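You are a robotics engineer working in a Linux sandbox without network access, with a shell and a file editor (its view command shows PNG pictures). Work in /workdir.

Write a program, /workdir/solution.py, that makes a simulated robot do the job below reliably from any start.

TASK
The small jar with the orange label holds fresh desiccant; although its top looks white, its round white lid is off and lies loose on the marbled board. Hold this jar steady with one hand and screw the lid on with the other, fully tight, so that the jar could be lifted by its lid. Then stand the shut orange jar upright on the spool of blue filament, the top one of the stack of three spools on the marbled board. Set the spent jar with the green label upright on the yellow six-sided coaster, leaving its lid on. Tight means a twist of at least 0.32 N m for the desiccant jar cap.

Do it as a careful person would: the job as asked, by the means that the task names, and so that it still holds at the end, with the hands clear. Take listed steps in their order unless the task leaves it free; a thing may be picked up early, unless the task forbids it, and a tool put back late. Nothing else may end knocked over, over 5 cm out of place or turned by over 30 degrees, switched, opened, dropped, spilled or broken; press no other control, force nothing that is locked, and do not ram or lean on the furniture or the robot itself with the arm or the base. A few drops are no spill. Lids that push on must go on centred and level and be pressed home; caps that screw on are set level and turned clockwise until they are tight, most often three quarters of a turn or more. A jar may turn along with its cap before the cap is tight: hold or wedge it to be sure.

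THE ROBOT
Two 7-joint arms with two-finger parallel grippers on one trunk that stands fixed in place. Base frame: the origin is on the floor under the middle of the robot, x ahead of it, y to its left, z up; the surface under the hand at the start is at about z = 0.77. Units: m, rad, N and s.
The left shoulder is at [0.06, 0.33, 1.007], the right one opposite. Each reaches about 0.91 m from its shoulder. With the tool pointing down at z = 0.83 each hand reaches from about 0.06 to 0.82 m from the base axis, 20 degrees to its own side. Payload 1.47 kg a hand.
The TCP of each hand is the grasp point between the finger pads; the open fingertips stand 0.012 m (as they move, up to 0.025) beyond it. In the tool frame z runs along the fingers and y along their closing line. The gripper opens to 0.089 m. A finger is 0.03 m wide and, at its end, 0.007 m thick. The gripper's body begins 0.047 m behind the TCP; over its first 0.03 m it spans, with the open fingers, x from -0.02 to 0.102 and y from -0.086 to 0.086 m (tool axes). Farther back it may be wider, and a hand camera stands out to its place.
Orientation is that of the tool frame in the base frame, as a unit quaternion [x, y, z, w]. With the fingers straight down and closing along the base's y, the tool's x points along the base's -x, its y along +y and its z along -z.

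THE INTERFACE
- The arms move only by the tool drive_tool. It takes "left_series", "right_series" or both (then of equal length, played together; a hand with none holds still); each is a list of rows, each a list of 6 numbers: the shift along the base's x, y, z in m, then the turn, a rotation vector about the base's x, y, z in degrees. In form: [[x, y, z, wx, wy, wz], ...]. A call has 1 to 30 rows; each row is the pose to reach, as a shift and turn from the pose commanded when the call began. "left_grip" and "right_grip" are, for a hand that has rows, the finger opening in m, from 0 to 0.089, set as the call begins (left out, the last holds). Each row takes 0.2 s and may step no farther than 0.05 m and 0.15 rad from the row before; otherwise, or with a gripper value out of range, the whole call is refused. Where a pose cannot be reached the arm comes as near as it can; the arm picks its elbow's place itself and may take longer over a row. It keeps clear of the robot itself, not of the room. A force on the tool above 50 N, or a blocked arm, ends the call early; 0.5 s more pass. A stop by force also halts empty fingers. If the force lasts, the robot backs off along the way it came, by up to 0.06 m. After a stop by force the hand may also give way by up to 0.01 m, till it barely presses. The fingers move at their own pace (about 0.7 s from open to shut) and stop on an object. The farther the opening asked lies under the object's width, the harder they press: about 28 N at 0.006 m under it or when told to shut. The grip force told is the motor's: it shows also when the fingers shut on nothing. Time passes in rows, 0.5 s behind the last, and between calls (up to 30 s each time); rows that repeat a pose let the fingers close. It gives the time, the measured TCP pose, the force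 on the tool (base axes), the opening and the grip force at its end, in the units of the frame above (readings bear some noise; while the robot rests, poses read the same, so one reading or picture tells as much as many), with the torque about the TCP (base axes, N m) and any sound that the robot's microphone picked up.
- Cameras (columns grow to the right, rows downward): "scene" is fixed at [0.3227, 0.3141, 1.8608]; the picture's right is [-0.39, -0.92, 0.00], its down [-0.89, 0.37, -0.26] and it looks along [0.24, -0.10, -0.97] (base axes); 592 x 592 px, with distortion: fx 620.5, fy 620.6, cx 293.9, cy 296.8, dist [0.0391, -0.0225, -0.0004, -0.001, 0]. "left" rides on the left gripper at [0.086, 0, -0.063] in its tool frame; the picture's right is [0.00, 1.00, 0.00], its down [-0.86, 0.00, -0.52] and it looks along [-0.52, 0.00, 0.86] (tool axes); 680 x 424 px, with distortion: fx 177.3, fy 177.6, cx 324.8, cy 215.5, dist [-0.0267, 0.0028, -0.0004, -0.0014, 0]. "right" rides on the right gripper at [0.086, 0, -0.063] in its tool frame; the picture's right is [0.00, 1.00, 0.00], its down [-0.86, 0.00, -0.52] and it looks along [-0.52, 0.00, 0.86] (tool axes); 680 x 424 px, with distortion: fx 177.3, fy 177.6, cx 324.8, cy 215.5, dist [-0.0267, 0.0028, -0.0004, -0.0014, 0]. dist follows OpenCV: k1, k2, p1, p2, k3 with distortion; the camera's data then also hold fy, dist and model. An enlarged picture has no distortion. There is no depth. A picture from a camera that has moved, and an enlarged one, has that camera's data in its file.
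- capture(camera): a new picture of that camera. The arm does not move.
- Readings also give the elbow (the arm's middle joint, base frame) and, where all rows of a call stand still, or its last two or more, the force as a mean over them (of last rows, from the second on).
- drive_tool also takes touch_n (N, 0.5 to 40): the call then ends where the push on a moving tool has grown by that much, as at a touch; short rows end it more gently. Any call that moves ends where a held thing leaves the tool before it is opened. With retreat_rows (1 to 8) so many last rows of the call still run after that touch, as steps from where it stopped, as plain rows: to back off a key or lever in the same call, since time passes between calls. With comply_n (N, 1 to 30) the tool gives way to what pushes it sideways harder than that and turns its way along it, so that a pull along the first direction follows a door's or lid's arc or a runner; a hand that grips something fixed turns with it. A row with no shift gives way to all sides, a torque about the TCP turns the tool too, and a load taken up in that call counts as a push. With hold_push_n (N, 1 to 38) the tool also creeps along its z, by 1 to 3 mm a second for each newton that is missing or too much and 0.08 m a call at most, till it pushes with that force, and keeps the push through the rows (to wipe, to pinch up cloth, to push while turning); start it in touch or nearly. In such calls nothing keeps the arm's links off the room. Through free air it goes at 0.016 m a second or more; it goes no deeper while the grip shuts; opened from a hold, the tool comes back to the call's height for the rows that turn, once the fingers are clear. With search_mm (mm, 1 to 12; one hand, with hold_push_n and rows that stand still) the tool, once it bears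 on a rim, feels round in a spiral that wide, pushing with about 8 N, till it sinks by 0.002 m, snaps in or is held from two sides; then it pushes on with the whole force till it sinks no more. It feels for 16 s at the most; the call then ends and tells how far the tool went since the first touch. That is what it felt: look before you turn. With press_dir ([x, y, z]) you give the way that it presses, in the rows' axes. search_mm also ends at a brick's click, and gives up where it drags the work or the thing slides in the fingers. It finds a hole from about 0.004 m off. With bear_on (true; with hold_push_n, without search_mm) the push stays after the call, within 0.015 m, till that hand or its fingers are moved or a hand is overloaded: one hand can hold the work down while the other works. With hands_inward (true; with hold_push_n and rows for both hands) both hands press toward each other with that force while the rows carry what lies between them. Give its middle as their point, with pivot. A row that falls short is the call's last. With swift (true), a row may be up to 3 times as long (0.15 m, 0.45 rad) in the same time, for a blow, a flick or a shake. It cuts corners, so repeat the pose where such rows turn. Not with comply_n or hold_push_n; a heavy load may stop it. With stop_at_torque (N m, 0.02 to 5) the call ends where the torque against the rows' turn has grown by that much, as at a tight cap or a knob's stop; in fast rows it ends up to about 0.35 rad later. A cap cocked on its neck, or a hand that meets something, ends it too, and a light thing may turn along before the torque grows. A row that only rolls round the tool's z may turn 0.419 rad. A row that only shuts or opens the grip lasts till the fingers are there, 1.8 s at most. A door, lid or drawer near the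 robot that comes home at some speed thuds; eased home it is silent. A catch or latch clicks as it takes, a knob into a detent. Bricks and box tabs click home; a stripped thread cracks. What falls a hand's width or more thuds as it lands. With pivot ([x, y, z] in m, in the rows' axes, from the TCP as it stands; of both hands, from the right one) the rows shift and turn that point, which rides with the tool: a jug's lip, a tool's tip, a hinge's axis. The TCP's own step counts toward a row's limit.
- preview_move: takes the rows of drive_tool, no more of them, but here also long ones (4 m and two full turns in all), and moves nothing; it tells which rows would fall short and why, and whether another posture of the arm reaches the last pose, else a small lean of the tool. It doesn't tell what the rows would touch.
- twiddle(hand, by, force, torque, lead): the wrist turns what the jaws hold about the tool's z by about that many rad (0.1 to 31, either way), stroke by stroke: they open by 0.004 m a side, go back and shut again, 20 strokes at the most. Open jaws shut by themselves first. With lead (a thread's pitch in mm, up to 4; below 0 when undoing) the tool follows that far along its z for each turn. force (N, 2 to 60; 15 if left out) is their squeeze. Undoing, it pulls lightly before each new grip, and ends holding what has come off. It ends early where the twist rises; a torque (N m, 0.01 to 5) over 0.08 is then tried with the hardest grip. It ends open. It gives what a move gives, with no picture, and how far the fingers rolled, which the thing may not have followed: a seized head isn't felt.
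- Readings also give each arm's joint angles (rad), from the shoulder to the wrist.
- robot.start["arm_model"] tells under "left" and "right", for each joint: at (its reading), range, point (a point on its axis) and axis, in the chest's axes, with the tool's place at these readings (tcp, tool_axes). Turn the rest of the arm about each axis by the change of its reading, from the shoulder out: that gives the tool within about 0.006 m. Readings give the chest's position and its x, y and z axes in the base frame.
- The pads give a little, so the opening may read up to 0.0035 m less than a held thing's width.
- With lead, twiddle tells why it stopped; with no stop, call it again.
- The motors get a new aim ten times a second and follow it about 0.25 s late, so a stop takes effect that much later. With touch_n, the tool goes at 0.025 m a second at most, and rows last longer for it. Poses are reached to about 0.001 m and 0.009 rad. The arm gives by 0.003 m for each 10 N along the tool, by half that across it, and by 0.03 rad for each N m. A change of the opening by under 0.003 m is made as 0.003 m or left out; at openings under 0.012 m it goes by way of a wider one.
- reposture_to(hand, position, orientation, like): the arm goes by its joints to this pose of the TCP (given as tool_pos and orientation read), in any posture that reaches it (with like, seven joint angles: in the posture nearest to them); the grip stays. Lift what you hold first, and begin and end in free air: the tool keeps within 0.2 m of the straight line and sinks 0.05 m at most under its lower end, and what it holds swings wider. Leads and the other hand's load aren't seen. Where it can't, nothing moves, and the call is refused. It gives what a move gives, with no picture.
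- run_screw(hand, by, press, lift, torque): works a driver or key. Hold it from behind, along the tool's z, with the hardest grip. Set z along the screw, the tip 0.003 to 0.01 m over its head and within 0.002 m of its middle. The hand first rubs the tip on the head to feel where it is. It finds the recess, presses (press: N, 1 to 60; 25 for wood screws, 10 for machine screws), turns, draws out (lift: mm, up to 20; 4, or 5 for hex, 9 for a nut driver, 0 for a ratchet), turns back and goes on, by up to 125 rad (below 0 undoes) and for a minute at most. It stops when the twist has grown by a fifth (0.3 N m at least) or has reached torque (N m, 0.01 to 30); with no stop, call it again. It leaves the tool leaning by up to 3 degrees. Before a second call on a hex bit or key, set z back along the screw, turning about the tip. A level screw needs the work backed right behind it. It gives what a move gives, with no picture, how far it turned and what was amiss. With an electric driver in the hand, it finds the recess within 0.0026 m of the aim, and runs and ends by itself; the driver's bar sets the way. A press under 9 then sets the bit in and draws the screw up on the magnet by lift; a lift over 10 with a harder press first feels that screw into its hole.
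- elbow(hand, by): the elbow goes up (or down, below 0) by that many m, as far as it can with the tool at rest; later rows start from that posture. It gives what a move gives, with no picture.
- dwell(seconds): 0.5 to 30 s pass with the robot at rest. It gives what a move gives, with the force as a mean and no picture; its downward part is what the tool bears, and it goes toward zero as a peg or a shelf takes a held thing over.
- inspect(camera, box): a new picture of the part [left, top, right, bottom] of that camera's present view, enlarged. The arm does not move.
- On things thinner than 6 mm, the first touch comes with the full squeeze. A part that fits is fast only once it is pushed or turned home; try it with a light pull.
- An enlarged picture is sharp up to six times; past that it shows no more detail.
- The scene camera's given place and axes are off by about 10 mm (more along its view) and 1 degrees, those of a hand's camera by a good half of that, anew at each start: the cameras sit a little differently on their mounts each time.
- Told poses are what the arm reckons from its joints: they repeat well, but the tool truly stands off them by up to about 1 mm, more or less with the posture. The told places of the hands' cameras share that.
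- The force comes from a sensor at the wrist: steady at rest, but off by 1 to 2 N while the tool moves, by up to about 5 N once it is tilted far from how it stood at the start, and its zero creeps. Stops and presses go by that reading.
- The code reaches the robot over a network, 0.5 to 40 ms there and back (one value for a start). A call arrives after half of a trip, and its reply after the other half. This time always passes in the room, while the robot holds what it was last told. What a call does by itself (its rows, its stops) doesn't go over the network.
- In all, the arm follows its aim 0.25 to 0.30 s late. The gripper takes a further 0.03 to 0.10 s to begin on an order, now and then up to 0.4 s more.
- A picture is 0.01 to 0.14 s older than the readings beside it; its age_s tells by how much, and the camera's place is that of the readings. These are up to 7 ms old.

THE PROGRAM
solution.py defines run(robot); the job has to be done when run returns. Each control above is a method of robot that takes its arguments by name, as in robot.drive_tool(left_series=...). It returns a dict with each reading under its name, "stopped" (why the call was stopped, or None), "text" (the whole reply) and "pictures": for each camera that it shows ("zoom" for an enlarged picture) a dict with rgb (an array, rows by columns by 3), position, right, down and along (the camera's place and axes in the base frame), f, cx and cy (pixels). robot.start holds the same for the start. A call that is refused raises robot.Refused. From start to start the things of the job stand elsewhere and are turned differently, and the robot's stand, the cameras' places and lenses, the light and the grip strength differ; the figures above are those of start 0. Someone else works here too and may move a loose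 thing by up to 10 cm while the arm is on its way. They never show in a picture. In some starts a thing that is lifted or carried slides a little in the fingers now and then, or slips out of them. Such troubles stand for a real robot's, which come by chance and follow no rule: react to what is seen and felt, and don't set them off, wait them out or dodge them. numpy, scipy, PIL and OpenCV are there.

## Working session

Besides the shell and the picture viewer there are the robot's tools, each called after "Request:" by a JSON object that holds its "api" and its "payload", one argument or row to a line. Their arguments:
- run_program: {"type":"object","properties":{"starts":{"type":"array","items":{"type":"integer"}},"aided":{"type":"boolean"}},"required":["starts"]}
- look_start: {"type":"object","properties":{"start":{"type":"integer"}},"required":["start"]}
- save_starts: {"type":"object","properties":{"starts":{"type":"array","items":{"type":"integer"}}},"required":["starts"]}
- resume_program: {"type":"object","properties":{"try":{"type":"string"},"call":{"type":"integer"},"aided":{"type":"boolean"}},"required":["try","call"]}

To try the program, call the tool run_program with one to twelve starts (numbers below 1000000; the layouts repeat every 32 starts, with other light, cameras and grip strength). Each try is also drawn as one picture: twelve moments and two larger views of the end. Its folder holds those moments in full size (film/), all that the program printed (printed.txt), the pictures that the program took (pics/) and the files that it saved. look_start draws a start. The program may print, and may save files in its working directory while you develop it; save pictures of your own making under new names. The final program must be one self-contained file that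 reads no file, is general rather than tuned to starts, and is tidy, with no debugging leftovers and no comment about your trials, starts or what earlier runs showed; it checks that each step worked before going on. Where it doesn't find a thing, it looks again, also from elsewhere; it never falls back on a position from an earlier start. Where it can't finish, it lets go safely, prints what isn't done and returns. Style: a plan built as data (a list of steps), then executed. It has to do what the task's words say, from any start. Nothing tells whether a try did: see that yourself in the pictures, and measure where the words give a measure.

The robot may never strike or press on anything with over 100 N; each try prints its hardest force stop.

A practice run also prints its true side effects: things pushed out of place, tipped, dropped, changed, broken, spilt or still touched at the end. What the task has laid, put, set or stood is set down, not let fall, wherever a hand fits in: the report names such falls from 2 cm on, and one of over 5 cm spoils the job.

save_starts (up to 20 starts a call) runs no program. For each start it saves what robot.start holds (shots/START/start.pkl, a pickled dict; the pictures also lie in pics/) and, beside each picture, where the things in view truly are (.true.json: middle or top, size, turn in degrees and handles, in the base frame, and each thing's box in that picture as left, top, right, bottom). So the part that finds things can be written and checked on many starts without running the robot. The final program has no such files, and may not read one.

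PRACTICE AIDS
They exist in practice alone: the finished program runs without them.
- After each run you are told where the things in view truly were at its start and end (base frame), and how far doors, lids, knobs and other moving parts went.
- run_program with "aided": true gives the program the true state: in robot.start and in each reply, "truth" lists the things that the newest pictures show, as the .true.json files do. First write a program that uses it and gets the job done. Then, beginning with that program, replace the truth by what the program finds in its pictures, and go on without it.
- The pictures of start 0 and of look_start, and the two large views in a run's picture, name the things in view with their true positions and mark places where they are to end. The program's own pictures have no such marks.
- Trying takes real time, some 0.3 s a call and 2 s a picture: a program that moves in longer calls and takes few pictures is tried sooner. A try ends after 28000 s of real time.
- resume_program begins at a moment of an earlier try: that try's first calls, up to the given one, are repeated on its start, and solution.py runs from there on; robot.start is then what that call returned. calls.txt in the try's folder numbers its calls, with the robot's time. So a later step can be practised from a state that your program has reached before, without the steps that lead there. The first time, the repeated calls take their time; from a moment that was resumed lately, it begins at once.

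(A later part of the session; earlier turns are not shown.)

```bash
cd /workdir; cat src/a_vision.py
```

```text
"""Shut the fresh desiccant jar, stand it on the blue spool and put the spent jar on its coaster.

The left hand looks, carries and turns; the right hand holds the jar.  All places come from the
left hand's camera, which is first calibrated on the pattern of the board.  PLAN, at the end of
this file, lists the steps, each with the check that tells whether it is done.
"""
import itertools
from collections import namedtuple

import cv2
import numpy as np
from scipy.optimize import least_squares
from scipy.spatial.transform import Rotation

UP = np.array([0.0, 0.0, 1.0])


class Trouble(Exception):
    """Something did not go as it should have."""


def horizontal(degrees):
    """The level unit vector(s) with this heading."""
    angle = np.radians(degrees)
    return np.stack([np.cos(angle), np.sin(angle), np.zeros_like(angle)], axis=-1)


def grid(low, high, z, spacing):
    """Points of a level rectangle, as an array of x by y by 3."""
    x, y = np.meshgrid(np.arange(low[0], high[0] + 1e-9, spacing),
                       np.arange(low[1], high[1] + 1e-9, spacing), indexing="ij")
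    return np.dstack([x, y, np.full(x.shape, z)])


def square(middle, half, spacing):
    """A list of points that fill a level square."""
    return grid(middle - half, middle + half, middle[2], spacing).reshape(-1, 3)


def apart(a, b):
    """The distance between two points as seen from above."""
    return float(np.hypot(a[0] - b[0], a[1] - b[1]))


# ---------------------------------------------------------------------------------------------
# What the things look like.  Colours are logarithms of red, green and blue.

def whiteness(colour):
    return 6 * colour.min(-1) - 2 * colour.max(-1)


def warmth(colour):
    return 10 * (colour[..., 0] - colour[..., 1])


def goldenness(colour):
    return 6 * np.maximum(colour[..., 0] - colour[..., 2], 1.0)


# A top face: the tone that marks it, its least and greatest radius, its height over the foot of
# the thing, how far its side wall goes on downward in that tone, at which parts of its radius it
# is of one hue, and how much that hue may vary.
Face = namedtuple("Face", "tone inner outer height wall plain spread")
LID = Face(whiteness, 0.029, 0.029, 0.012, 0.012, (0.35, 0.72), 0.15)
OPEN_JAR = Face(whiteness, 0.026, 0.026, 0.059, 0.010, (0.35, 0.72), 0.15)
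SHUT_JAR = LID._replace(height=0.062)
SEATED_JAR = LID._replace(height=0.065)
PERCHED_JAR = LID._replace(height=0.071)
LYING_JAR = LID._replace(outer=0.042, height=0.058)
COASTER = Face(goldenness, 0.039, 0.045, 0.007, 0.007, (0.88,), 0.6)
SPOOLS = Face(warmth, 0.099, 0.101, 0.198, 0.003, (0.9,), 0.25)

JARS = ("orange", "green")
RING = horizontal(np.arange(0, 360, 15.0))


class View:
    """A picture with its camera's place, corrected by the mount's error (shift, turn)."""

    def __init__(self, picture, mount):
        self.picture = picture
        self.colour = np.log(cv2.GaussianBlur(picture["rgb"].astype(np.float32), (0, 0), 0.7) + 10)
        self.hidden = np.zeros(self.colour.shape[:2], np.uint8)
        told = Rotation.from_matrix(np.column_stack([picture[k] for k in ("right", "down", "along")]))
        self.origin = picture["position"] + told.apply(mount[:3])
        self.axes = (told * Rotation.from_rotvec(mount[3:])).as_matrix()

    def pixels(self, points):
        """Columns and rows of points, and their depth."""
        local = (points - self.origin) @ self.axes
        depth = local[..., 2]
        x, y = (np.clip(local[..., i] / np.maximum(depth, 1e-6), -3, 3) for i in (0, 1))
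        lens = self.picture
        k1, k2, p1, p2, k3 = lens.get("dist", np.zeros(5))
        r2 = x * x + y * y
        scale = 1 + r2 * (k1 + r2 * (k2 + r2 * k3))
        u = lens["cx"] + lens["f"] * (x * scale + 2 * p1 * x * y + p2 * (r2 + 2 * x * x))
        v = lens["cy"] + lens.get("fy", lens["f"]) * (y * scale + 2 * p2 * x * y + p1 * (r2 + 2 * y * y))
        return u.astype(np.float32), v.astype(np.float32), depth

    def sample(self, points):
        """The colours at a two-dimensional array of points, and which of them can be seen."""
        u, v, depth = self.pixels(points)
        hidden = cv2.remap(self.hidden, u, v, cv2.INTER_NEAREST, borderValue=1)
        colours = cv2.remap(self.colour, u, v, cv2.INTER_LINEAR, borderMode=cv2.BORDER_REPLICATE)
        return colours, (depth > 0.01) & (hidden == 0)

    def outline(self, points):
        """The pixels that the body with these corners covers."""
        u, v, _ = self.pixels(points.reshape(-1, 3))
        hull = cv2.convexHull(np.column_stack([u, v]).astype(np.int32))
        return cv2.fillConvexPoly(np.zeros_like(self.hidden), hull, 1)

    def hide(self, points):
        """Mark what lies behind the body with these corners as not to be seen."""
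        self.hidden |= self.outline(points)

    def steepness(self, points):
        """The sine of the angle by which the camera looks down on the points."""
        rays = self.origin - points
        return rays[..., 2] / np.linalg.norm(rays, axis=-1)


def match_patches(views, area, reach):
    """Rays (view, view, ray, ray) to the same bits of the board's pattern, from pairs of views."""
    spacing, half = area[1, 0, 0] - area[0, 0, 0], 22
    reach = int(reach / spacing)
    maps = []
    for view in views:
        colours, seen = view.sample(area)
        usable = seen & (view.steepness(area) > 0.6) & (colours.max(-1) > 4.0)
        maps.append((colours[..., 0] - colours[..., 2], usable))
    wide = half + reach
    spots = list(itertools.product(*(range(wide, n - wide, 28) for n in area.shape[:2])))
    matches = []
    for (a, b), (i, j) in itertools.product(itertools.combinations(range(len(views)), 2), spots):
        box = np.s_[i - half:i + half + 1, j - half:j + half + 1]
        if not (maps[a][1][box].all() and maps[b][1][box].all()) or maps[a][0][box].std() < 0.12:
            continue
        around = maps[b][0][i - wide:i + wide + 1, j - wide:j + wide + 1]
        fit = cv2.matchTemplate(around, maps[a][0][box], cv2.TM_CCOEFF_NORMED)
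        p, q = np.unravel_index(fit.argmax(), fit.shape)
        if fit[p, q] < 0.9 or min(p, q) < 1 or max(p, q) >= 2 * reach:
            continue
        top = fit[p - 1:p + 2, q - 1:q + 2]
        slope = np.array([top[2, 1] - top[0, 1], top[1, 2] - top[1, 0]]) / 2
        cross = (top[2, 2] + top[0, 0] - top[0, 2] - top[2, 0]) / 4
        bend = np.array([[top[:, 1] @ [1, -2, 1], cross], [cross, top[1] @ [1, -2, 1]]])
        if np.linalg.eigvalsh(bend).max() < -0.002:
            shift = (np.array([p, q]) - reach - np.linalg.solve(bend, slope)) * spacing
            matches.append((a, b, (area[i, j] - views[a].origin) @ views[a].axes,
                            (area[i, j] + [*shift, 0] - views[b].origin) @ views[b].axes))
    return matches


def calibrate(views_with, zone, height):
    """The mount's error and the board's height with which all views agree on the board's pattern."""
    guess = np.r_[np.zeros(6), height]
    for reach in (0.03, 0.006):
        matches = match_patches(views_with(guess[:6]), grid(*zone, guess[6], 0.001), reach)
        if len(matches) < 30:
            raise Trouble("too little of the board shows")
        first, second, first_rays, second_rays = (np.array(part) for part in zip(*matches))

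        def misfit(x):
            views = views_with(x[:6])
            origins, axes = np.array([v.origin for v in views]), np.array([v.axes for v in views])
            hits = []
            for index, rays in ((first, first_rays), (second, second_rays)):
                rays = np.einsum("nij,nj->ni", axes[index], rays)
                hits.append(origins[index, :2] + rays[:, :2] * (x[6] - origins[index, 2:]) / rays[:, 2:])
            return np.r_[1000 * (hits[0] - hits[1]).ravel(), 50 * x[:6]]

        guess = least_squares(misfit, guess, loss="cauchy", f_scale=0.5, x_scale=0.001).x
    if abs(guess[:3]).max() > 0.025:
        raise Trouble("the views of the board do not agree")
    return guess[:6], guess[6]


def face_scores(views, face, tops, gap):
    """For each guess of a face's middle: 1 where it is of one hue and its tone drops all round."""
    total, count = np.zeros(len(tops)), np.zeros(len(tops))
    for view in views:
        wall = face.wall * ((view.origin - tops) @ RING.T > face.outer)
        rings = [part * face.inner * RING for part in face.plain]
        rings += [(face.inner - gap) * RING, (face.outer + gap) * RING - wall[..., None] * UP]
        (*plain, inside, outside), seen = zip(*(view.sample(tops[:, None] + ring) for ring in rings))
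        seen = np.all(seen, axis=0) & (view.steepness(tops) > 0.35)[:, None]
        share = seen / np.maximum(seen.sum(1, keepdims=True), 1)
        hues = np.diff(plain, axis=-1)
        usual = (hues[0] * share[..., None]).sum(1, keepdims=True)
        even = (np.exp(-((hues - usual) ** 2).sum(-1).max(0) / face.spread ** 2) * share).sum(1)
        total += even ** 2 * (np.tanh(face.tone(inside) - face.tone(outside)) * seen).sum(1)
        count += seen.sum(1)
    return total / np.maximum(count, len(RING) * min(1.5, 0.4 * len(views)))


def find_faces(views, face, guesses, number=1):
    """The best fits of a face among guesses of its middle, as (score, middle)."""
    scores = np.concatenate([face_scores(views, face, part, 0.004)
                             for part in np.array_split(guesses, len(guesses) // 2000 + 1)])
    found = []
    for _ in range(number):
        best = guesses[scores.argmax()]
        scores[np.linalg.norm(guesses - best, axis=1) < face.outer] = -np.inf
        near = square(best, 0.005, 0.001)
        fine = sum(face_scores(views, face, near, gap) for gap in (0.0015, 0.004)) / 2
        found.append((fine.max(), np.average(near, axis=0, weights=np.maximum(fine - fine.max() + 0.04, 0))))
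    return found


def is_label(name, colour):
    """Whether colours, taken relative to the jar's white, are those of the label with this name."""
    red, green, blue = np.moveaxis(colour, -1, 0)
    if name == "orange":
        return (red - green > 0.22) & (green > blue)
    return (green - red > 0.15) & (green > blue) & (green < -0.4)


def top_colour(views, top):
    """The usual colour round the middle of a top, or None if it cannot be seen."""
    samples = [view.sample(top + 0.015 * RING[None]) for view in views]
    clear = [colours[0] for colours, seen in samples if seen.all()]
    return np.median(np.vstack(clear), axis=0) if clear else None


def label(views, top):
    """The colour of the label on the jar with this top, or None."""
    walls = []
    for view in views:
        facing = RING[RING @ (view.origin - top) > 0.045]
        white = top_colour([view], top)
        if len(facing) and white is not None:
            colours, seen = view.sample(top + 0.028 * facing - np.linspace(0.02, 0.05, 7)[:, None, None] * UP)
            walls.extend(colours[seen] - white)
    shares = {name: is_label(name, np.reshape(walls, (-1, 3))).sum() / max(len(walls), 40) for name in JARS}
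    colour = max(shares, key=shares.get)
    return colour if shares[colour] > 0.03 else None


def jar_scores(views, name, white, middles, heading, tilt=90):
    """For each guess of a jar's middle: how well its white and coloured parts show where they belong.

    The jar is tilted by so many degrees, with its foot swung toward the heading.
    """
    spokes = RING[::2]
    rings = [("end", 0.031 * end, 0.024, end * UP + 0 * spokes) for end in (-1, 1)]
    rings += [("lid", height, 0.029, spokes) for height in (0.029, 0.025, 0.021)]
    rings += [("label", height, 0.028, spokes) for height in (0.015, 0.009, -0.026)]
    rings += [("past the foot", -0.036, 0.028, 0.7 * (spokes + UP))]
    turn = Rotation.from_euler("ZY", [heading, -tilt], degrees=True)
    parts = np.repeat([ring[0] for ring in rings], len(spokes))
    points = turn.apply(np.vstack([height * UP + radius * spokes for _, height, radius, _ in rings]))
    normals = turn.apply(np.vstack([ring[3] for ring in rings]))
    good, count = np.zeros((2, len(middles), len(points)))
    for view in views:
        colours, seen = view.sample(middles[:, None] + points)
        toward = view.origin - middles
        seen &= toward @ normals.T > 0.35 * np.linalg.norm(toward, axis=1, keepdims=True)
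        colours -= white
        pale = np.exp(-(np.diff(colours, axis=-1) ** 2).sum(-1) / 0.2 ** 2) * (colours.min(-1) > -1.0)
        good += seen * np.where(parts == "label", is_label(name, colours), pale)
        count += seen
    share = {part: good[:, parts == part].sum(1) / np.maximum(count[:, parts == part].sum(1), 10)
             for part in set(parts)}
    return share["end"] * share["lid"] * share["label"] * (1 - 0.5 * share["past the foot"])


def find_lying(views, name, white, guesses):
    """The best fit of a lying jar among guesses of its middle, as (score, middle, heading of its foot)."""
    def best(middles, headings):
        scores = np.array([jar_scores(views, name, white, middles, heading) for heading in headings])
        turn, place = np.unravel_index(scores.argmax(), scores.shape)
        return scores.max(), middles[place], headings[turn]

    _, middle, _ = best(guesses, np.arange(0, 360, 30.0))
    _, middle, heading = best(square(middle, 0.021, 0.003), np.arange(0, 360, 10.0))
    return best(square(middle, 0.004, 0.001), heading + np.arange(-10, 11, 2.0))


def measure_disc(view, face, top):
    """Fit the outline of a white face seen from straight above.

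    Returns its middle, with the height that its apparent size gives, and the share of the outline
    that agrees.
    """
    ring = horizontal(np.arange(0, 360, 3.0))
    circle = np.array([top[0], top[1], face.outer])
    for band in (0.006, 0.003, 0.0015):
        radii = circle[2] + np.arange(-band, band, 0.0001)
        points = [circle[0], circle[1], top[2]] + radii[:, None] * ring[:, None]
        colours = cv2.GaussianBlur(view.sample(points)[0], (0, 1), 3)
        change = np.linalg.norm(np.gradient(colours, axis=1), axis=-1)
        edge = points[np.arange(len(ring)), change.argmax(1), :2]
        fit = least_squares(lambda c: np.linalg.norm(edge - c[:2], axis=1) - c[2], circle,
                            loss="cauchy", f_scale=band / 8, x_scale=0.001, gtol=None)
        circle = fit.x
    middle = view.origin + ([circle[0], circle[1], top[2]] - view.origin) * face.outer / circle[2]
    return middle, np.mean(abs(fit.fun) < 0.0005)


def changed_share(before, after):
    """The share of pixels that have changed between white and coloured, or from one colour to another."""
    hues = np.diff([before, after], axis=-1)
    hues /= np.maximum(np.linalg.norm(hues, axis=-1, keepdims=True), 0.4)
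    return np.mean(np.linalg.norm(hues[1] - hues[0], axis=-1) > 0.6)
```

```bash
cd /workdir; cat src/b_scene.py; sed -n 294,316p src/d_job.py; cat dev/dbg.py; cat dev/ed.py; cat dev/seat.py; cat dev/inhand.py
```

```text
# ---------------------------------------------------------------------------------------------
# Where things are, and how much room there is between them.

TABLE_HEIGHT = 0.78                            # first guess of the board's height
ZONE = ((0.20, 0.00), (0.76, 0.74))            # what the left hand reaches from above
FAR_ZONE = ((0.50, 0.10), (1.00, 0.74))        # what it reaches leaning forward
WHOLE_ZONE = ((0.16, -0.30), (0.90, 0.80))
SURE = 0.4                                     # the least score of a face that counts as found
NAMES = {"orange": "the orange jar", "green": "the green jar", "lid": "the lid",
         "coaster": "the coaster", "spool": "the spool"}


class Thing:
    """A thing that stands at a place: x, y and the height of its foot over the board."""

    def __init__(self, face, place):
        self.face, self.place = face, np.array(place, float)

    def top(self, board):
        return self.place + (board + self.face.height) * UP

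    def corners(self, board):
        rim = self.top(board) + (self.face.outer + 0.001) * RING
        return np.array([rim, rim - self.face.height * UP])


# A way to take up a jar that has fallen over: where the TCP grips it, with which heading and
# lean, and the lean and height of the TCP with which it is then set down in a free place.
Grip = namedtuple("Grip", "place heading lean last_lean last_height")


class LyingJar(Thing):
    """A jar that lies on its side, with its foot toward a heading."""

    def __init__(self, place, heading):
        super().__init__(LYING_JAR, place)
        self.heading = heading

    def corners(self, board):
        spokes = RING[:, :1] * horizontal(self.heading + 90) + RING[:, 1:2] * UP
        rim = self.place + (board + LID.outer) * UP + LID.outer * spokes
        return np.array([rim + end * SHUT_JAR.height / 2 * horizontal(self.heading) for end in (-1, 1)])

    def grips(self):
        """First those that stand it up, then those that only move it."""
        place = self.place - 0.004 * horizontal(self.heading) + 0.03 * UP
        return [Grip(place, self.heading, 30, -60, 0.035), Grip(place, self.heading + 180, -60, 30, 0.035),
                *(Grip(place, self.heading + turn, lean, lean, 0.03)
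                  for lean in (0, 30, -30) for turn in (0, 180, 90, 270))]


class UpturnedJar(Thing):
    """A jar that stands on its lid."""

    def grips(self):
        """First those that lay it on its side, then those that only move it."""
        return [Grip(self.place + 0.03 * UP, heading, lean, last_lean, 0.03)
                for lean, last_lean in ((30, -60), (0, 0), (30, 30)) for heading in range(-30, -390, -30)]


class Scene:
    """What the pictures have shown: the board, what is fixed on it, and the things of the job."""

    def __init__(self, views, board):
        self.board, self.things, self.white = board, {}, None
        area = grid(*WHOLE_ZONE, board, 0.004)
        votes = np.zeros((3, *area.shape[:2]))
        for view in views:
            colours, seen = view.sample(area)
            seen &= view.steepness(area) > 0.35
            red, green, blue = np.moveaxis(colours, -1, 0)
            marbled = (green - red > 0.2) | ((green - blue > 0.35) & (red - green < 0.13))
            dark = colours.max(-1) < np.median(colours.max(-1)[seen & marbled]) - 0.8
            votes += seen * np.array([seen, marbled & ~dark, dark])
        marbled, dark = (((vote >= 0.5 * votes[0]) & (votes[0] > 0)).astype(np.uint8) for vote in votes[1:])
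        joined = cv2.morphologyEx(marbled, cv2.MORPH_CLOSE, np.ones((11, 11)))
        _, labels, stats, _ = cv2.connectedComponentsWithStats(joined)
        cells = np.argwhere(labels == 1 + stats[1:, cv2.CC_STAT_AREA].argmax())
        inside = cv2.fillConvexPoly(np.zeros_like(dark), cv2.convexHull(cells[:, ::-1].astype(np.int32)), 1)
        self.area = area
        self.margins = 0.004 * cv2.distanceTransform(inside, cv2.DIST_L2, 5)
        dark[:cells[:, 0].min() + 8] = 0
        fixed = area[::3, ::3][cv2.morphologyEx(dark, cv2.MORPH_OPEN, np.ones((3, 3)))[::3, ::3] > 0]
        self.fixed = np.array([[x, y, 0.008, 0.15] for x, y, _ in fixed]).reshape(-1, 4)

    def margin(self, places):
        """How far places lie inside the board's edge."""
        cells = np.round((places[..., :2] - self.area[0, 0, :2]) / 0.004).astype(int)
        cells = np.clip(cells, 0, np.array(self.margins.shape) - 1)
        return self.margins[cells[..., 0], cells[..., 1]]

    def search(self, views, face, guesses, foot=0.0, number=1):
        """The things that fit a face best at these places, as (score, thing)."""
        lift = (self.board + face.height) * UP
        found = find_faces(views, face, guesses * [1, 1, 0] + lift + foot * UP, number)
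        return [(score, Thing(face, top - lift)) for score, top in found]

    def survey(self, far_views, views):
        """Find all things anew: those on the board in the views, the spool's top in the far views."""
        self.things = {}
        self.keep("spool", self.search(far_views, SPOOLS, grid(*FAR_ZONE, 0, 0.005).reshape(-1, 3)))
        places = grid(*ZONE, 0, 0.004).reshape(-1, 3)
        places = self.beside(places[self.margin(places) > 0.005], ["spool"])
        self.find_standing_jars(views, places)
        if "spool" in self.things:
            on_spool = square(self["spool"].place, 0.075, 0.004)
            on_spool = on_spool[np.linalg.norm(on_spool - self["spool"].place, axis=1) < 0.075]
            self.keep("orange", self.search(far_views, SHUT_JAR, on_spool, SPOOLS.height), 0.7)
        self.hide(views, ["spool", *JARS])
        self.find_lying_jars(views)
        self.hide(views, JARS)
        self.keep("coaster", self.search(views, COASTER, places))
        self.keep("lid", self.search(views, LID, self.beside(places, JARS)))

    def find_standing_jars(self, views, places):
        """Find the white tops that have a label under them; the first one tells what white looks like."""
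        found = [(score, jar, label(views, jar.top(self.board)))
                 for face in (OPEN_JAR, SHUT_JAR, SEATED_JAR, PERCHED_JAR)
                 for score, jar in self.search(views, face, places, number=2)]
        self.keep("orange", [(score, jar) for score, jar, colour in found if colour == "orange"], 0.5)
        self.keep("green", [(score, jar) for score, jar, colour in found
                            if colour == "green" and jar.face in (SHUT_JAR, SEATED_JAR)], 0.5)
        for name in [name for name in JARS if name in self.things]:
            if self.white is None:
                self.white = top_colour(views, self[name].top(self.board))
            middles = square(self[name].place + (self.board + SHUT_JAR.height / 2) * UP, 0.01, 0.002)
            upright, upturned = (jar_scores(views, name, self.white, middles, 0, tilt) for tilt in (0, 180))
            if upturned.max() > max(upright.max() + 0.1, 0.48):
                self.things[name] = UpturnedJar(SHUT_JAR, middles[upturned.argmax()] * [1, 1, 0])

    def find_lying_jars(self, views):
        """Look for the jars that were not seen standing."""
        middles = self.beside(grid(*ZONE, self.board + LID.outer, 0.01).reshape(-1, 3), ["spool", *JARS])
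        for name in [name for name in JARS if name not in self.things and self.white is not None]:
            score, middle, heading = find_lying(views, name, self.white, middles)
            self.keep(name, [(score, LyingJar(middle * [1, 1, 0], heading))], 0.35)

    def hide(self, views, names):
        """Mark what lies behind the named things as not to be seen."""
        for name, view in itertools.product(set(names) & set(self.things), views):
            view.hide(self[name].corners(self.board))

    def beside(self, places, names):
        """Those places at which a jar or lid would not stand in one of the named things."""
        for name in set(names) & set(self.things):
            places = places[np.linalg.norm((places - self[name].place)[:, :2], axis=1) > self[name].face.outer + 0.02]
        return places

    def keep(self, name, found, needed=SURE):
        """Take the best of the finds as that thing, if it is good enough."""
        score, thing = max(found, key=lambda find: find[0], default=(0, None))
        if score >= needed:
            self.things[name] = thing

    def __getitem__(self, name):
        if name not in self.things:
            raise Trouble(f"{NAMES[name]} is not to be seen")
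        return self.things[name]

    def posts(self, without=()):
        """What stands in the way, as upright cylinders: x, y, radius, height."""
        loose = [[*thing.place[:2], thing.face.outer, thing.place[2] + thing.face.height]
                 for name, thing in self.things.items() if name not in without]
        return np.vstack([self.fixed, np.reshape(loose, (-1, 4))])


def room(parts, posts):
    """The least gap between parts (x, y, height of the underside, radius) and posts."""
    beside = np.linalg.norm(parts[:, None, :2] - posts[:, :2], axis=-1) - parts[:, 3:] - posts[:, 2]
    return np.maximum(beside, parts[:, 2:3] - posts[:, 3]).min(initial=1.0)
                    and self.left.reaches(*poses)):
                self.missed_grips.append(number)
                return grip, pose
        raise Trouble(f"there is no room to take up {NAMES[name]}")

    def stand_up(self):
        """Carry a fallen jar to a free place, turning it toward upright as far as the grip allows."""
        name = self.fallen()[0]
        grip, pose = self.best_grip(name)
        place = max(grid(*FREE_ZONE, 0, 0.02).reshape(-1, 3), key=lambda place: min(
            room(np.array([[*place, 0.0]]), self.scene.posts((name,))), self.scene.margin(place) + 0.03))

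        def poses(heading):
            return [Pose(place + (grip.last_height + rise) * UP, heading, grip.last_lean) for rise in (0.06, 0)]

        self.travel(shifted(pose, 0.09 * UP), WIDE)
        self.left.creep(pose)
        self.take(name, LYING_JAR.outer, 0.06)
        self.missed_grips.clear()
        above, down = poses(self.best_heading(poses, AJAR, (name,), range(0, -280, -15), pose.heading))
        self.travel(above)
        self.set_down(down)
        self.let_go(0.0)


# ---- development logging (not part of the final program)
import time as _time, pickle as _pk
_LOG=open('log.txt','w'); _TR={}; _SURV=[]
np.set_printoptions(precision=4,suppress=True,linewidth=220)
def _log(*a): print(*a,file=_LOG,flush=True)
def _truth(r):
    t=r.get('truth')
    if t is None: return
    if isinstance(t,dict): t=t.get('things',[])
    _TR['now']=[(x['name'][-3:],[round(1000*c) for c in x['centre']],x.get('yaw'),x.get('tilt')) for x in t if 'desicc' in x['name'] or 'coaster' in x['name']]
class _Spy:
    def __init__(s,r): s._r=r; s.n=0
    def __getattr__(s,k):
        f=getattr(s._r,k)
        if k in('start','Refused') or not callable(f): return f
        def g(**a):
            s.n+=1
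            try: r=f(**a)
            except s._r.Refused as e:
                _log('  #%d'%s.n,k,'REFUSED',e); raise
            _truth(r)
            if k=='preview_move':
                if 'every row' not in r['text']: _log('  #%d'%s.n,'preview',r['text'][:200].replace('\n',' '))
            elif 't' in r:
                h=a.get('hand') or ('left' if 'left_series' in a else 'right')
                o={x:y for x,y in a.items() if 'series' not in x and x not in('pivot','position','orientation','like')}
                known=('t:','left_','right_','chest','left joints','right joints','stopped')
                extra=[x[:150] for x in r['text'].split('\n') if x and not x.startswith(known)]
                _log('  #%d t%.1f'%(s.n,r['t']),h[0],r[h+'_tool_pos'],'w',r[h+'_gripper_width'],'F',r[h+'_wrist_force'],'Tz',r['left_ft_torque'][2],r['right_ft_torque'][2],o,(r['stopped'] or '')[:110],extra or '', 'q',np.round(r[h+'_joint angles'],1).tolist())
            elif k=='capture': _log('  #%d'%s.n,'cap',_TR.get('now',''))
            return r
        return g
def _wrap(cls,name,show=True):
    f=getattr(cls,name)
    def g(self,*a,**k):
        _log('>',name,*[x for x in a if isinstance(x,(str,float,int,np.ndarray))])
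        try: r=f(self,*a,**k)
        except Trouble as e:
            _log('!',name,e); raise
        if r is not None: _log('<',name,r)
        if name=='survey' and cls is Job: _log('things',{n:(t.place.round(4).tolist(),t.face.height) for n,t in self.scene.things.items()},'mount',self.rig.mount,'board',self.scene.board)
        if name in('measure','sight'): _log('  place',self.scene.things[a[0]].place)
        return r
    setattr(cls,name,g)
for _n in 'survey sight measure best_heading take let_go stand_up best_grip recover put_back move_jar_to_work_place set_lid screw_lid stand_on_spool set_on_coaster check_result hold_jar stroke lid_height'.split(): _wrap(Job,_n)
PLAN=[s._replace(act=getattr(Job,s.act.__name__)) for s in PLAN]
_search=Scene.search
def _s(self,views,face,guesses,foot=0.0,number=1):
    r=_search(self,views,face,guesses,foot,number); _log('  search h%.3f'%face.height,[(round(float(sc),2),t.place.round(3).tolist()) for sc,t in r]); return r
Scene.search=_s
_ssurvey=Scene.survey
def _ss(self,far,views):
    _SURV.append(1)
    _pk.dump(dict(board=self.board,views=[({**v.picture,'rgb':cv2.imencode('.png',v.picture['rgb'])[1]},v.origin,v.axes,cv2.imencode('.png',v.hidden)[1]) for v in far+views],truth=_TR.get('now')),open('survey%d.pkl'%len(_SURV),'wb'))
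    return _ssurvey(self,far,views)
Scene.survey=_ss
_js=jar_scores
def jar_scores(views,name,white,middles,heading,tilt=90):
    r=_js(views,name,white,middles,heading,tilt)
    if tilt!=90: _log('  tilt',name,tilt,round(r.max(),2))
    return r
_mo=Job.moments
def _m(self):
    r=_mo(self); _log('  moments',r.round(3),round(self.left.pose.heading,1)); return r
Job.moments=_m
_md=measure_disc
def measure_disc(view,face,top):
    r=_md(view,face,top); _log('  disc',r[0],round(r[1],2)); return r
_cs=changed_share
def changed_share(a,b):
    r=_cs(a,b); _log('  changed %.3f of %d'%(r,len(a))); return r
_fl=find_lying
def find_lying(views,name,w,g):
    r=_fl(views,name,w,g); _log('  lying',name,round(r[0],2),r[1],r[2]); return r
_run=run
def run(robot):
    t=_time.time(); spy=_Spy(robot); _truth(robot.start)
    try: _run(spy)
    finally: print('calls',spy.n,'real',round(_time.time()-t))
def sub(path, old, new, count=1):
    s=open(path).read()
    assert old in s, (path, old[:60])
    open(path,'w').write(s.replace(old,new,count))
def between(path, a, b, new):
    s=open(path).read(); i=s.index(a); j=s.index(b,i)
    open(path,'w').write(s[:i]+new+s[j:])
V,S,A,J='src/a_vision.py','src/b_scene.py','src/c_arm.py','src/d_job.py'
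import sys,re,glob
import numpy as np
for f in sorted(sum([glob.glob(f'runs/{p}_*/log.txt') for p in sys.argv[1:]],[])):
    L=open(f).read().split('\n')
    num=lambda s:np.array([float(x) for x in re.findall(r'-?\d+\.\d*',s)])
    try:
        i=next(k for k,l in enumerate(L) if l.startswith('> take lid'))
        lid=num([l for l in L[:i] if l.startswith('  disc')][-1]); z0=num([l for l in L[:i] if 'touch_n' in l][-1].split(' l ')[1])[2]
        j=next(k for k in range(i,len(L)) if L[k].startswith('> let_go'))
        jar=num([l for l in L[:j] if l.startswith('  disc')][-1]); t=num([l for l in L[:j] if 'touch_n' in l][-1].split(' l ')[1])[:3]
        jh=num([l for l in L[:j] if l.startswith('< measure')][-1])[0]; hd=num([l for l in L[:j] if l.startswith('> measure lid')][-1]+'.')[0]
        after=num(next(l for l in L[j:] if l.startswith('  disc'))); h=num(next(l for l in L[j:] if l.startswith('< lid_height')))[0]
        off=np.round((lid[:2]-[0.39,0.2])/0.05)*0.05; err=lid[:2]-[0.39,0.2]-off; c=np.array([-np.sin(np.radians(hd)),np.cos(np.radians(hd))])
        print(f[5:-8].ljust(12),'hd %4d'%hd,'liderr',(1000*err).round(1),'close %.1f'%(1000*err@c),'touch %.1f'%(1000*(t[2]-z0+0.018)),'jar %.1f lid %.1f'%(1000*jh,1000*h),'shift',(1000*(after-jar)[:2]).round(1),'end',[round(1000*num(l)[0],1) for l in L[j:] if l.startswith('< lid_height')][1:])
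    except (StopIteration,IndexError) as e: print(f,'-')
import re,sys,ast,json,glob,numpy as np
from PIL import Image
exec(open('src/a_vision.py').read())
np.set_printoptions(precision=2,suppress=True)
num=lambda s:np.array([float(x) for x in re.findall(r'-?\d+\.\d*(?:e-?\d+)?',s)])
def pic(run,n):
    f=f'runs/{run}/pics/{n:03d}_left'; d=json.load(open(f+'.json'))
    d={k:(np.array(v) if isinstance(v,list) else v) for k,v in d.items()}; d['rgb']=np.array(Image.open(f+'.png').convert('RGB')); return d
for r in sorted(glob.glob('runs/%s_*'%sys.argv[1])):
    run=r[5:]; L=open(r+'/log.txt').read().split('\n'); mount=num(next(l for l in L if l.startswith('things')).split('mount')[1])[:6]
    F=sorted(int(f.split('/')[-1][:3]) for f in glob.glob(f'{r}/pics/*_left.png'))[1:]; k=-1; on=False; out=[]
    for l in L:
        m=re.match(r'  #\d+ t[\d.]+ l (\[.*?\]) w ([\d.]+)',l)
        if m: tcp=np.array(ast.literal_eval(m[1]))
        if l.startswith('> take lid'): on=True
        if on and l.startswith('> let_go'): break
        if re.match(r'  #\d+ cap',l):
            k+=1
            if on:
                v=View(pic(run,F[k]),mount); c=v.picture['right']*[1,1,0]; h=np.cross(c,UP)
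                top,ag=measure_disc(v,LID,tcp-0.011*UP); d=1000*(top-tcp)
                out.append('%4.1f %4.1f %4.1f (%.2f)'%(d@c,d@h,d[2]+11,ag))
    print(run,' | '.join(out))
```

```bash
cd /workdir; python3 dev/seat.py 020; for s in 39 42 36; do echo == $s; grep -n -A3 "stop_at_torque" runs/020_start$s/log.txt | tail -3 | cut -c1-220; grep -E "moments|^> stroke" runs/020_start$s/log.txt | tail -14; done
```

```text
020_start36  hd  -40 liderr [0.7 0.3] close 0.7 touch 76.2 jar 58.3 lid 64.1 shift [0.3 0.1] end [np.float64(61.4)]
020_start37  hd  -60 liderr [ 0.7 -0.2] close 0.5 touch 76.0 jar 58.8 lid 65.1 shift [ 0.8 -0.1] end [np.float64(62.0)]
020_start38  hd  -70 liderr [ 1.  -0.5] close 0.8 touch 75.6 jar 58.7 lid 64.5 shift [0.8 0.8] end [np.float64(61.8)]
020_start39  hd  -70 liderr [ 0.4 -0.9] close 0.1 touch 74.4 jar 58.5 lid 64.6 shift [-0.3 -1. ] end [np.float64(61.8)]
020_start40  hd  -70 liderr [-0.1 -1.2] close -0.5 touch 76.4 jar 59.3 lid 65.3 shift [-0.1  1. ] end [np.float64(62.5)]
020_start41  hd  -70 liderr [0.5 0.4] close 0.6 touch 76.6 jar 60.0 lid 66.1 shift [0.9 0.7] end [np.float64(63.5)]
020_start42  hd  -70 liderr [ 0.5 -1. ] close 0.1 touch 76.4 jar 58.7 lid 64.7 shift [0.7 1.2] end [np.float64(61.8)]
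020_start43  hd  -70 liderr [ 0.4 -0.9] close 0.1 touch 76.2 jar 58.8 lid 65.1 shift [0.2 0.3] end [np.float64(62.0)]
020_start44  hd  -70 liderr [ 0.4 -0.6] close 0.2 touch 76.7 jar 57.3 lid 63.4 shift [0.  0.8] end [np.float64(60.5)]
020_start45  hd  -70 liderr [0.9 0. ] close 0.8 touch 76.5 jar 58.6 lid 64.7 shift [ 1.2 -0.1] end [np.float64(61.8)]
020_start46  hd  -70 liderr [ 1.7 -1.5] close 1.1 touch 81.3 jar 59.0 lid 67.7 shift [ 4.7 -1. ] end [np.float64(66.9), np.float64(67.0), np.float64(67.8)]
020_start47  hd  -70 liderr [ 0.2 -0.7] close -0.1 touch 76.3 jar 58.8 lid 65.1 shift [ 1.4 -0.1] end [np.float64(61.8)]
== 39
187-  #100 t133.5 l [0.3713, 0.3726, 0.8652] w 0.0581 F [-0.3, -0.9, 0.6] Tz 0.29 -1.16 {}   q [-0.1, -0.2, -0.2, 2.6, 0.4, 1.0, 0.8]
188-  moments [0.29  1.204] -97.0
189-  #101 t134.4 l [0.3713, 0.3726, 0.8651] w 0.0581 F [-0.6, -0.7, 0.3] Tz 0.34 -1.21 {}   q [-0.1, -0.2, -0.2, 2.6, 0.4, 1.0, 0.8]
  moments [0.041 0.975] -124.5
> stroke -55.0 -125.0
  moments [0.032 0.929] -54.9
  moments [0.04  0.956] -125.0
> stroke -55.0 -125.0
  moments [0.042 0.919] -55.2
  moments [0.29  1.204] -97.0
  moments [0.341 1.252] -99.9
  moments [0.41  1.362] -102.8
  moments [0.45  1.421] -105.7
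  moments [0.51  1.489] -108.8
  moments [0.582 1.561] -111.7
  moments [0.582 1.524] -114.7
  moments [0.791 1.702] -117.2
== 42
192-  #105 t139.7 l [0.4138, 0.3335, 0.8631] w 0.0581 F [-0.3, -1.7, 0.4] Tz 0.24 -0.42 {}   q [-0.1, -0.1, -0.2, 2.5, 0.5, 1.0, 0.9]
193-  moments [0.238 0.429] -95.5
194-  #106 t140.7 l [0.4139, 0.3335, 0.8632] w 0.0581 F [-0.2, -1.9, 0.2] Tz 0.28 -0.46 {}   q [-0.1, -0.1, -0.2, 2.5, 0.5, 1.0, 0.9]
> stroke -55.0 -125.0
  moments [0.01  0.209] -55.0
  moments [0.011 0.26 ] -124.7
> stroke -55.0 -125.0
  moments [0.001 0.188] -54.8
  moments [0.238 0.429] -95.5
  moments [0.278 0.465] -98.5
  moments [0.349 0.535] -101.5
  moments [0.408 0.615] -104.5
  moments [0.458 0.621] -107.2
  moments [0.538 0.726] -110.3
  moments [0.538 0.744] -113.2
  moments [0.529 0.748] -116.3
  moments [0.828 1.006] -118.4
== 36
144-  #78 t109.7 l [0.363, 0.3129, 0.8625] w 0.058 F [1.0, -0.2, -0.5] Tz 0.28 -0.26 {}   q [0.0, -0.3, -0.2, 2.7, 0.4, 0.9, 0.9]
145-  moments [0.278 0.264] -97.8
146-  #79 t110.7 l [0.3632, 0.3128, 0.8625] w 0.058 F [-0.1, -0.2, 0.0] Tz 0.34 -0.32 {}   q [0.0, -0.3, -0.2, 2.7, 0.4, 1.0, 0.9]
> stroke -55.0 -125.0
  moments [-0.    -0.041] -55.0
  moments [0.054 0.011] -124.9
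> stroke -55.0 -125.0
  moments [ 0.02 -0.03] -55.1
  moments [0.035 0.077] -124.8
> stroke -55.0 -125.0
  moments [ 0.02 -0.03] -55.0
  moments [0.278 0.264] -97.8
  moments [0.34  0.321] -101.0
  moments [0.4   0.367] -103.7
  moments [0.459 0.442] -106.5
  moments [0.519 0.469] -109.5
  moments [0.588 0.553] -112.4
```

```bash
cd /workdir; grep -n "hold_jar" runs/020_start39/log.txt; sed -n 118,212p runs/020_start39/log.txt | grep -E "^  #[0-9]+ t|moments|^>" | cut -c1-170
```

```text
127:> hold_jar 90
> best_heading 0.072 -69.95591832932323
  #64 t75.6 l [0.3998, 0.2899, 0.8985] w 0.0714 F [-0.4, -0.1, -0.2] Tz 0.0 -0.88 {'left_grip': 0.072}   q [-0.2, -0.4, 0.3, 2.6, 0.1, 0.9, 1.9]
> screw_lid
> hold_jar 90
  #67 t77.1 l [0.3696, 0.395, 0.9479] w 0.0714 F [-0.2, -0.4, -0.3] Tz 0.0 -0.84 {'left_grip': 0.072}   q [-0.2, -0.5, 0.0, 2.6, 0.0, 1.1, 1.4]
  #68 t79.7 r [0.37, 0.2898, 0.9237] w 0.0802 F [-6.1, -1.0, 0.5] Tz 0.0 -0.88 {'right_grip': 0.08}   q [0.9, 0.5, 0.2, 1.8, 2.1, 0.6, -2.5]
> sight orange 0.008
  #70 t81.1 r [0.3699, 0.2895, 0.8644] w 0.0802 F [-6.5, -0.8, 0.7] Tz 0.0 -0.92 {}   q [0.9, 0.6, 0.2, 1.8, 2.2, 0.6, -2.6]
  #71 t84.9 r [0.3706, 0.2897, 0.8094] w 0.0802 F [-5.9, -0.9, 0.9] Tz 0.0 -0.83 {'touch_n': 3} stopped in row 16 (right hand): the force on the tool changed by as much a
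  #72 t85.8 r [0.3689, 0.29, 0.8124] w 0.0802 F [-6.4, -0.9, 0.6] Tz 0.0 -0.91 {}   q [0.9, 0.7, 0.1, 1.8, 2.2, 0.7, -2.7]
> sight orange 0.008
  #74 t89.6 r [0.3703, 0.3637, 0.8122] w 0.0802 F [-6.2, -1.0, 0.6] Tz 0.0 -0.88 {'touch_n': 5}   q [1.0, 0.9, 0.1, 1.5, 2.2, 0.6, -2.6]
  #75 t90.7 r [0.3703, 0.3636, 0.8123] w 0.0578 F [-6.3, -1.1, 0.5] Tz 0.01 -0.89 {'right_grip': 0.04}   q [1.0, 0.9, 0.1, 1.5, 2.2, 0.6, -2.6]
> sight orange 0.008
  #77 t92.8 l [0.3587, 0.3857, 0.9007] w 0.0714 F [-0.3, -0.9, 0.6] Tz 0.04 -0.87 {}   q [-0.3, -0.6, -0.2, 2.8, 0.4, 0.9, 1.5]
> stroke -55.0 -125.0
  #78 t94.1 l [0.3586, 0.3857, 0.9007] w 0.0676 F [-0.3, -0.6, 0.6] Tz 0.03 -0.9 {'left_grip': 0.068}   q [-0.3, -0.6, -0.2, 2.8, 0.5, 0.9, 1.5]
  #79 t95.4 l [0.3687, 0.3714, 0.8647] w 0.0676 F [-0.2, -0.8, 0.5] Tz 0.03 -0.86 {}   q [-0.2, -0.5, -0.2, 2.8, 0.6, 0.7, 1.4]
  moments [0.031 0.901] -55.1
  #80 t96.3 l [0.3693, 0.3722, 0.8652] w 0.0581 F [1.5, 1.2, 1.2] Tz 0.05 -0.88 {'left_grip': 0.04}   q [-0.2, -0.5, -0.2, 2.8, 0.6, 0.7, 1.4]
  #81 t97.0 l [0.3701, 0.3716, 0.8655] w 0.0581 F [0.2, 0.9, 3.7] Tz 0.04 -0.88 {}   q [-0.2, -0.5, -0.2, 2.8, 0.6, 0.7, 1.4]
  #82 t101.3 l [0.3715, 0.3716, 0.8646] w 0.0581 F [0.1, 1.8, 4.3] Tz 0.02 -0.91 {'stop_at_torque': 0.15}   q [-0.1, -0.1, -0.2, 2.4, 0.3, 1.1, 0.5]
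  moments [0.023 0.96 ] -124.9
> stroke -55.0 -125.0
  #83 t102.7 l [0.3712, 0.3718, 0.8645] w 0.068 F [-0.6, -0.5, 0.0] Tz -0.01 -0.87 {'left_grip': 0.068}   q [-0.1, -0.1, -0.2, 2.4, 0.3, 1.1, 0.5]
  #84 t105.4 l [0.3681, 0.3699, 0.8634] w 0.068 F [-0.2, -0.6, 0.5] Tz 0.02 -0.86 {}   q [-0.2, -0.5, -0.2, 2.9, 0.6, 0.7, 1.4]
  #85 t106.3 l [0.3688, 0.3709, 0.8642] w 0.068 F [-0.2, -0.6, 0.6] Tz 0.02 -0.87 {}   q [-0.2, -0.5, -0.1, 2.8, 0.6, 0.7, 1.4]
  moments [0.021 0.907] -55.1
  #86 t107.6 l [0.3695, 0.3714, 0.8645] w 0.0578 F [1.3, 1.3, 1.2] Tz 0.05 -0.88 {'left_grip': 0.04}   q [-0.2, -0.5, -0.1, 2.8, 0.6, 0.7, 1.4]
  #87 t108.3 l [0.3694, 0.3716, 0.8645] w 0.0578 F [2.0, -0.1, 2.6] Tz 0.05 -0.86 {}   q [-0.2, -0.5, -0.1, 2.8, 0.6, 0.7, 1.4]
  #88 t112.7 l [0.3711, 0.3713, 0.8639] w 0.0578 F [1.4, 2.3, 2.0] Tz 0.04 -0.92 {'stop_at_torque': 0.15}   q [-0.1, -0.1, -0.2, 2.5, 0.3, 1.1, 0.5]
  moments [0.041 0.975] -124.5
> stroke -55.0 -125.0
  #89 t113.6 l [0.371, 0.3703, 0.8627] w 0.0676 F [-0.5, -0.4, 0.0] Tz 0.0 -0.89 {'left_grip': 0.068}   q [-0.1, -0.1, -0.2, 2.5, 0.3, 1.1, 0.5]
  #90 t116.5 l [0.3686, 0.3721, 0.8643] w 0.0676 F [-0.2, -0.8, 0.5] Tz 0.03 -0.89 {}   q [-0.2, -0.5, -0.1, 2.8, 0.6, 0.7, 1.4]
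  moments [0.032 0.929] -54.9
  #91 t117.6 l [0.3688, 0.3722, 0.8648] w 0.0578 F [1.2, 1.5, 0.5] Tz 0.03 -0.85 {'left_grip': 0.04}   q [-0.2, -0.5, -0.1, 2.8, 0.6, 0.7, 1.4]
  #92 t118.3 l [0.3692, 0.3721, 0.8648] w 0.0578 F [0.4, 1.8, 2.3] Tz 0.02 -0.9 {}   q [-0.2, -0.5, -0.1, 2.8, 0.6, 0.7, 1.4]
  #93 t122.7 l [0.3717, 0.372, 0.8638] w 0.0578 F [1.7, 2.4, 2.3] Tz 0.04 -0.9 {'stop_at_torque': 0.15}   q [-0.1, -0.1, -0.2, 2.4, 0.3, 1.2, 0.5]
  moments [0.04  0.956] -125.0
> stroke -55.0 -125.0
  #94 t124.4 l [0.3716, 0.3722, 0.8637] w 0.0676 F [-0.5, -0.3, -0.1] Tz 0.0 -0.89 {'left_grip': 0.068}   q [-0.1, -0.1, -0.2, 2.4, 0.3, 1.2, 0.5]
  #95 t127.1 l [0.3684, 0.37, 0.8638] w 0.0676 F [-0.1, -0.7, 0.7] Tz 0.03 -0.88 {}   q [-0.2, -0.5, -0.1, 2.9, 0.6, 0.7, 1.4]
  #96 t128.1 l [0.3681, 0.3715, 0.8648] w 0.0676 F [-0.4, -0.9, 0.5] Tz 0.04 -0.88 {}   q [-0.2, -0.5, -0.1, 2.9, 0.6, 0.7, 1.4]
  moments [0.042 0.919] -55.2
  #97 t129.0 l [0.3688, 0.372, 0.8656] w 0.0581 F [1.5, 1.2, 1.5] Tz 0.06 -0.88 {'left_grip': 0.04}   q [-0.2, -0.5, -0.1, 2.9, 0.6, 0.7, 1.4]
  #98 t129.7 l [0.3693, 0.3718, 0.8656] w 0.0581 F [1.4, -0.9, 3.8] Tz 0.07 -0.93 {}   q [-0.2, -0.5, -0.1, 2.9, 0.6, 0.7, 1.4]
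  #99 t132.6 l [0.3708, 0.3722, 0.8652] w 0.0581 F [-0.5, 0.3, 0.5] Tz -0.23 -0.68 {'stop_at_torque': 0.15} stopped in row 12 (left hand): the torque grew by the amount a
  #100 t133.5 l [0.3713, 0.3726, 0.8652] w 0.0581 F [-0.3, -0.9, 0.6] Tz 0.29 -1.16 {}   q [-0.1, -0.2, -0.2, 2.6, 0.4, 1.0, 0.8]
  moments [0.29  1.204] -97.0
  #101 t134.4 l [0.3713, 0.3726, 0.8651] w 0.0581 F [-0.6, -0.7, 0.3] Tz 0.34 -1.21 {}   q [-0.1, -0.2, -0.2, 2.6, 0.4, 1.0, 0.8]
  moments [0.341 1.252] -99.9
  #102 t135.3 l [0.3716, 0.3726, 0.8654] w 0.0581 F [-0.6, -0.9, 0.2] Tz 0.41 -1.32 {}   q [-0.1, -0.2, -0.2, 2.6, 0.4, 1.0, 0.8]
  moments [0.41  1.362] -102.8
  #103 t136.2 l [0.3717, 0.3726, 0.8654] w 0.0581 F [-0.8, -1.0, 0.3] Tz 0.45 -1.38 {}   q [-0.1, -0.2, -0.2, 2.5, 0.4, 1.1, 0.7]
  moments [0.45  1.421] -105.7
  #104 t137.1 l [0.372, 0.3726, 0.8654] w 0.0581 F [-0.7, -1.0, 0.1] Tz 0.51 -1.45 {}   q [-0.1, -0.2, -0.2, 2.5, 0.3, 1.1, 0.7]
  moments [0.51  1.489] -108.8
  #105 t138.1 l [0.3722, 0.3719, 0.8651] w 0.0581 F [-0.1, 0.7, 0.2] Tz 0.58 -1.51 {}   q [-0.1, -0.2, -0.2, 2.5, 0.3, 1.1, 0.7]
  moments [0.582 1.561] -111.7
  #106 t139.0 l [0.3723, 0.3721, 0.8651] w 0.0581 F [-0.6, 0.2, 0.2] Tz 0.58 -1.48 {}   q [-0.1, -0.1, -0.2, 2.5, 0.3, 1.1, 0.6]
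  moments [0.582 1.524] -114.7
  #107 t139.9 l [0.3725, 0.3722, 0.8651] w 0.0581 F [-0.4, 0.1, -0.1] Tz 0.79 -1.66 {}   q [-0.1, -0.1, -0.2, 2.5, 0.3, 1.1, 0.6]
  moments [0.791 1.702] -117.2
  #108 t140.8 l [0.3726, 0.3717, 0.865] w 0.0718 F [-0.5, -0.6, 0.1] Tz -0.01 -0.92 {'left_grip': 0.072}   q [-0.1, -0.1, -0.2, 2.5, 0.3, 1.1, 0.6]
  #109 t142.3 l [0.3819, 0.3899, 0.9113] w 0.0718 F [-0.5, -0.4, -0.1] Tz 0.0 -0.87 {}   q [-0.1, -0.2, -0.2, 2.4, 0.3, 1.3, 0.6]
  #110 t143.3 l [0.3821, 0.3899, 0.9121] w 0.0718 F [-0.5, -0.5, 0.0] Tz -0.01 -0.88 {}   q [-0.1, -0.2, -0.2, 2.4, 0.3, 1.3, 0.6]
  #111 t144.2 r [0.3705, 0.3632, 0.8124] w 0.0794 F [-5.8, -0.9, 0.5] Tz -0.01 -0.82 {'right_grip': 0.08}   q [1.0, 0.9, 0.1, 1.5, 2.2, 0.6, -2.6]
  #112 t146.1 r [0.37, 0.2825, 0.8272] w 0.0794 F [-6.0, -1.3, 0.2] Tz -0.01 -0.85 {}   q [0.9, 0.7, 0.1, 1.8, 2.2, 0.7, -2.7]
  #113 t147.4 r [0.37, 0.2831, 0.9386] w 0.0794 F [-6.3, -0.9, 0.4] Tz -0.02 -0.89 {}   q [0.9, 0.4, 0.2, 1.9, 2.1, 0.6, -2.4]
  #114 t149.9 r [0.3202, -0.03, 1.0075] w 0.0794 F [-5.8, -0.9, 0.6] Tz -0.01 -0.81 {}   q [0.5, -0.5, -0.1, 2.8, 1.5, 1.0, -2.2]
> lid_height
> measure orange -118.7032462241931
```

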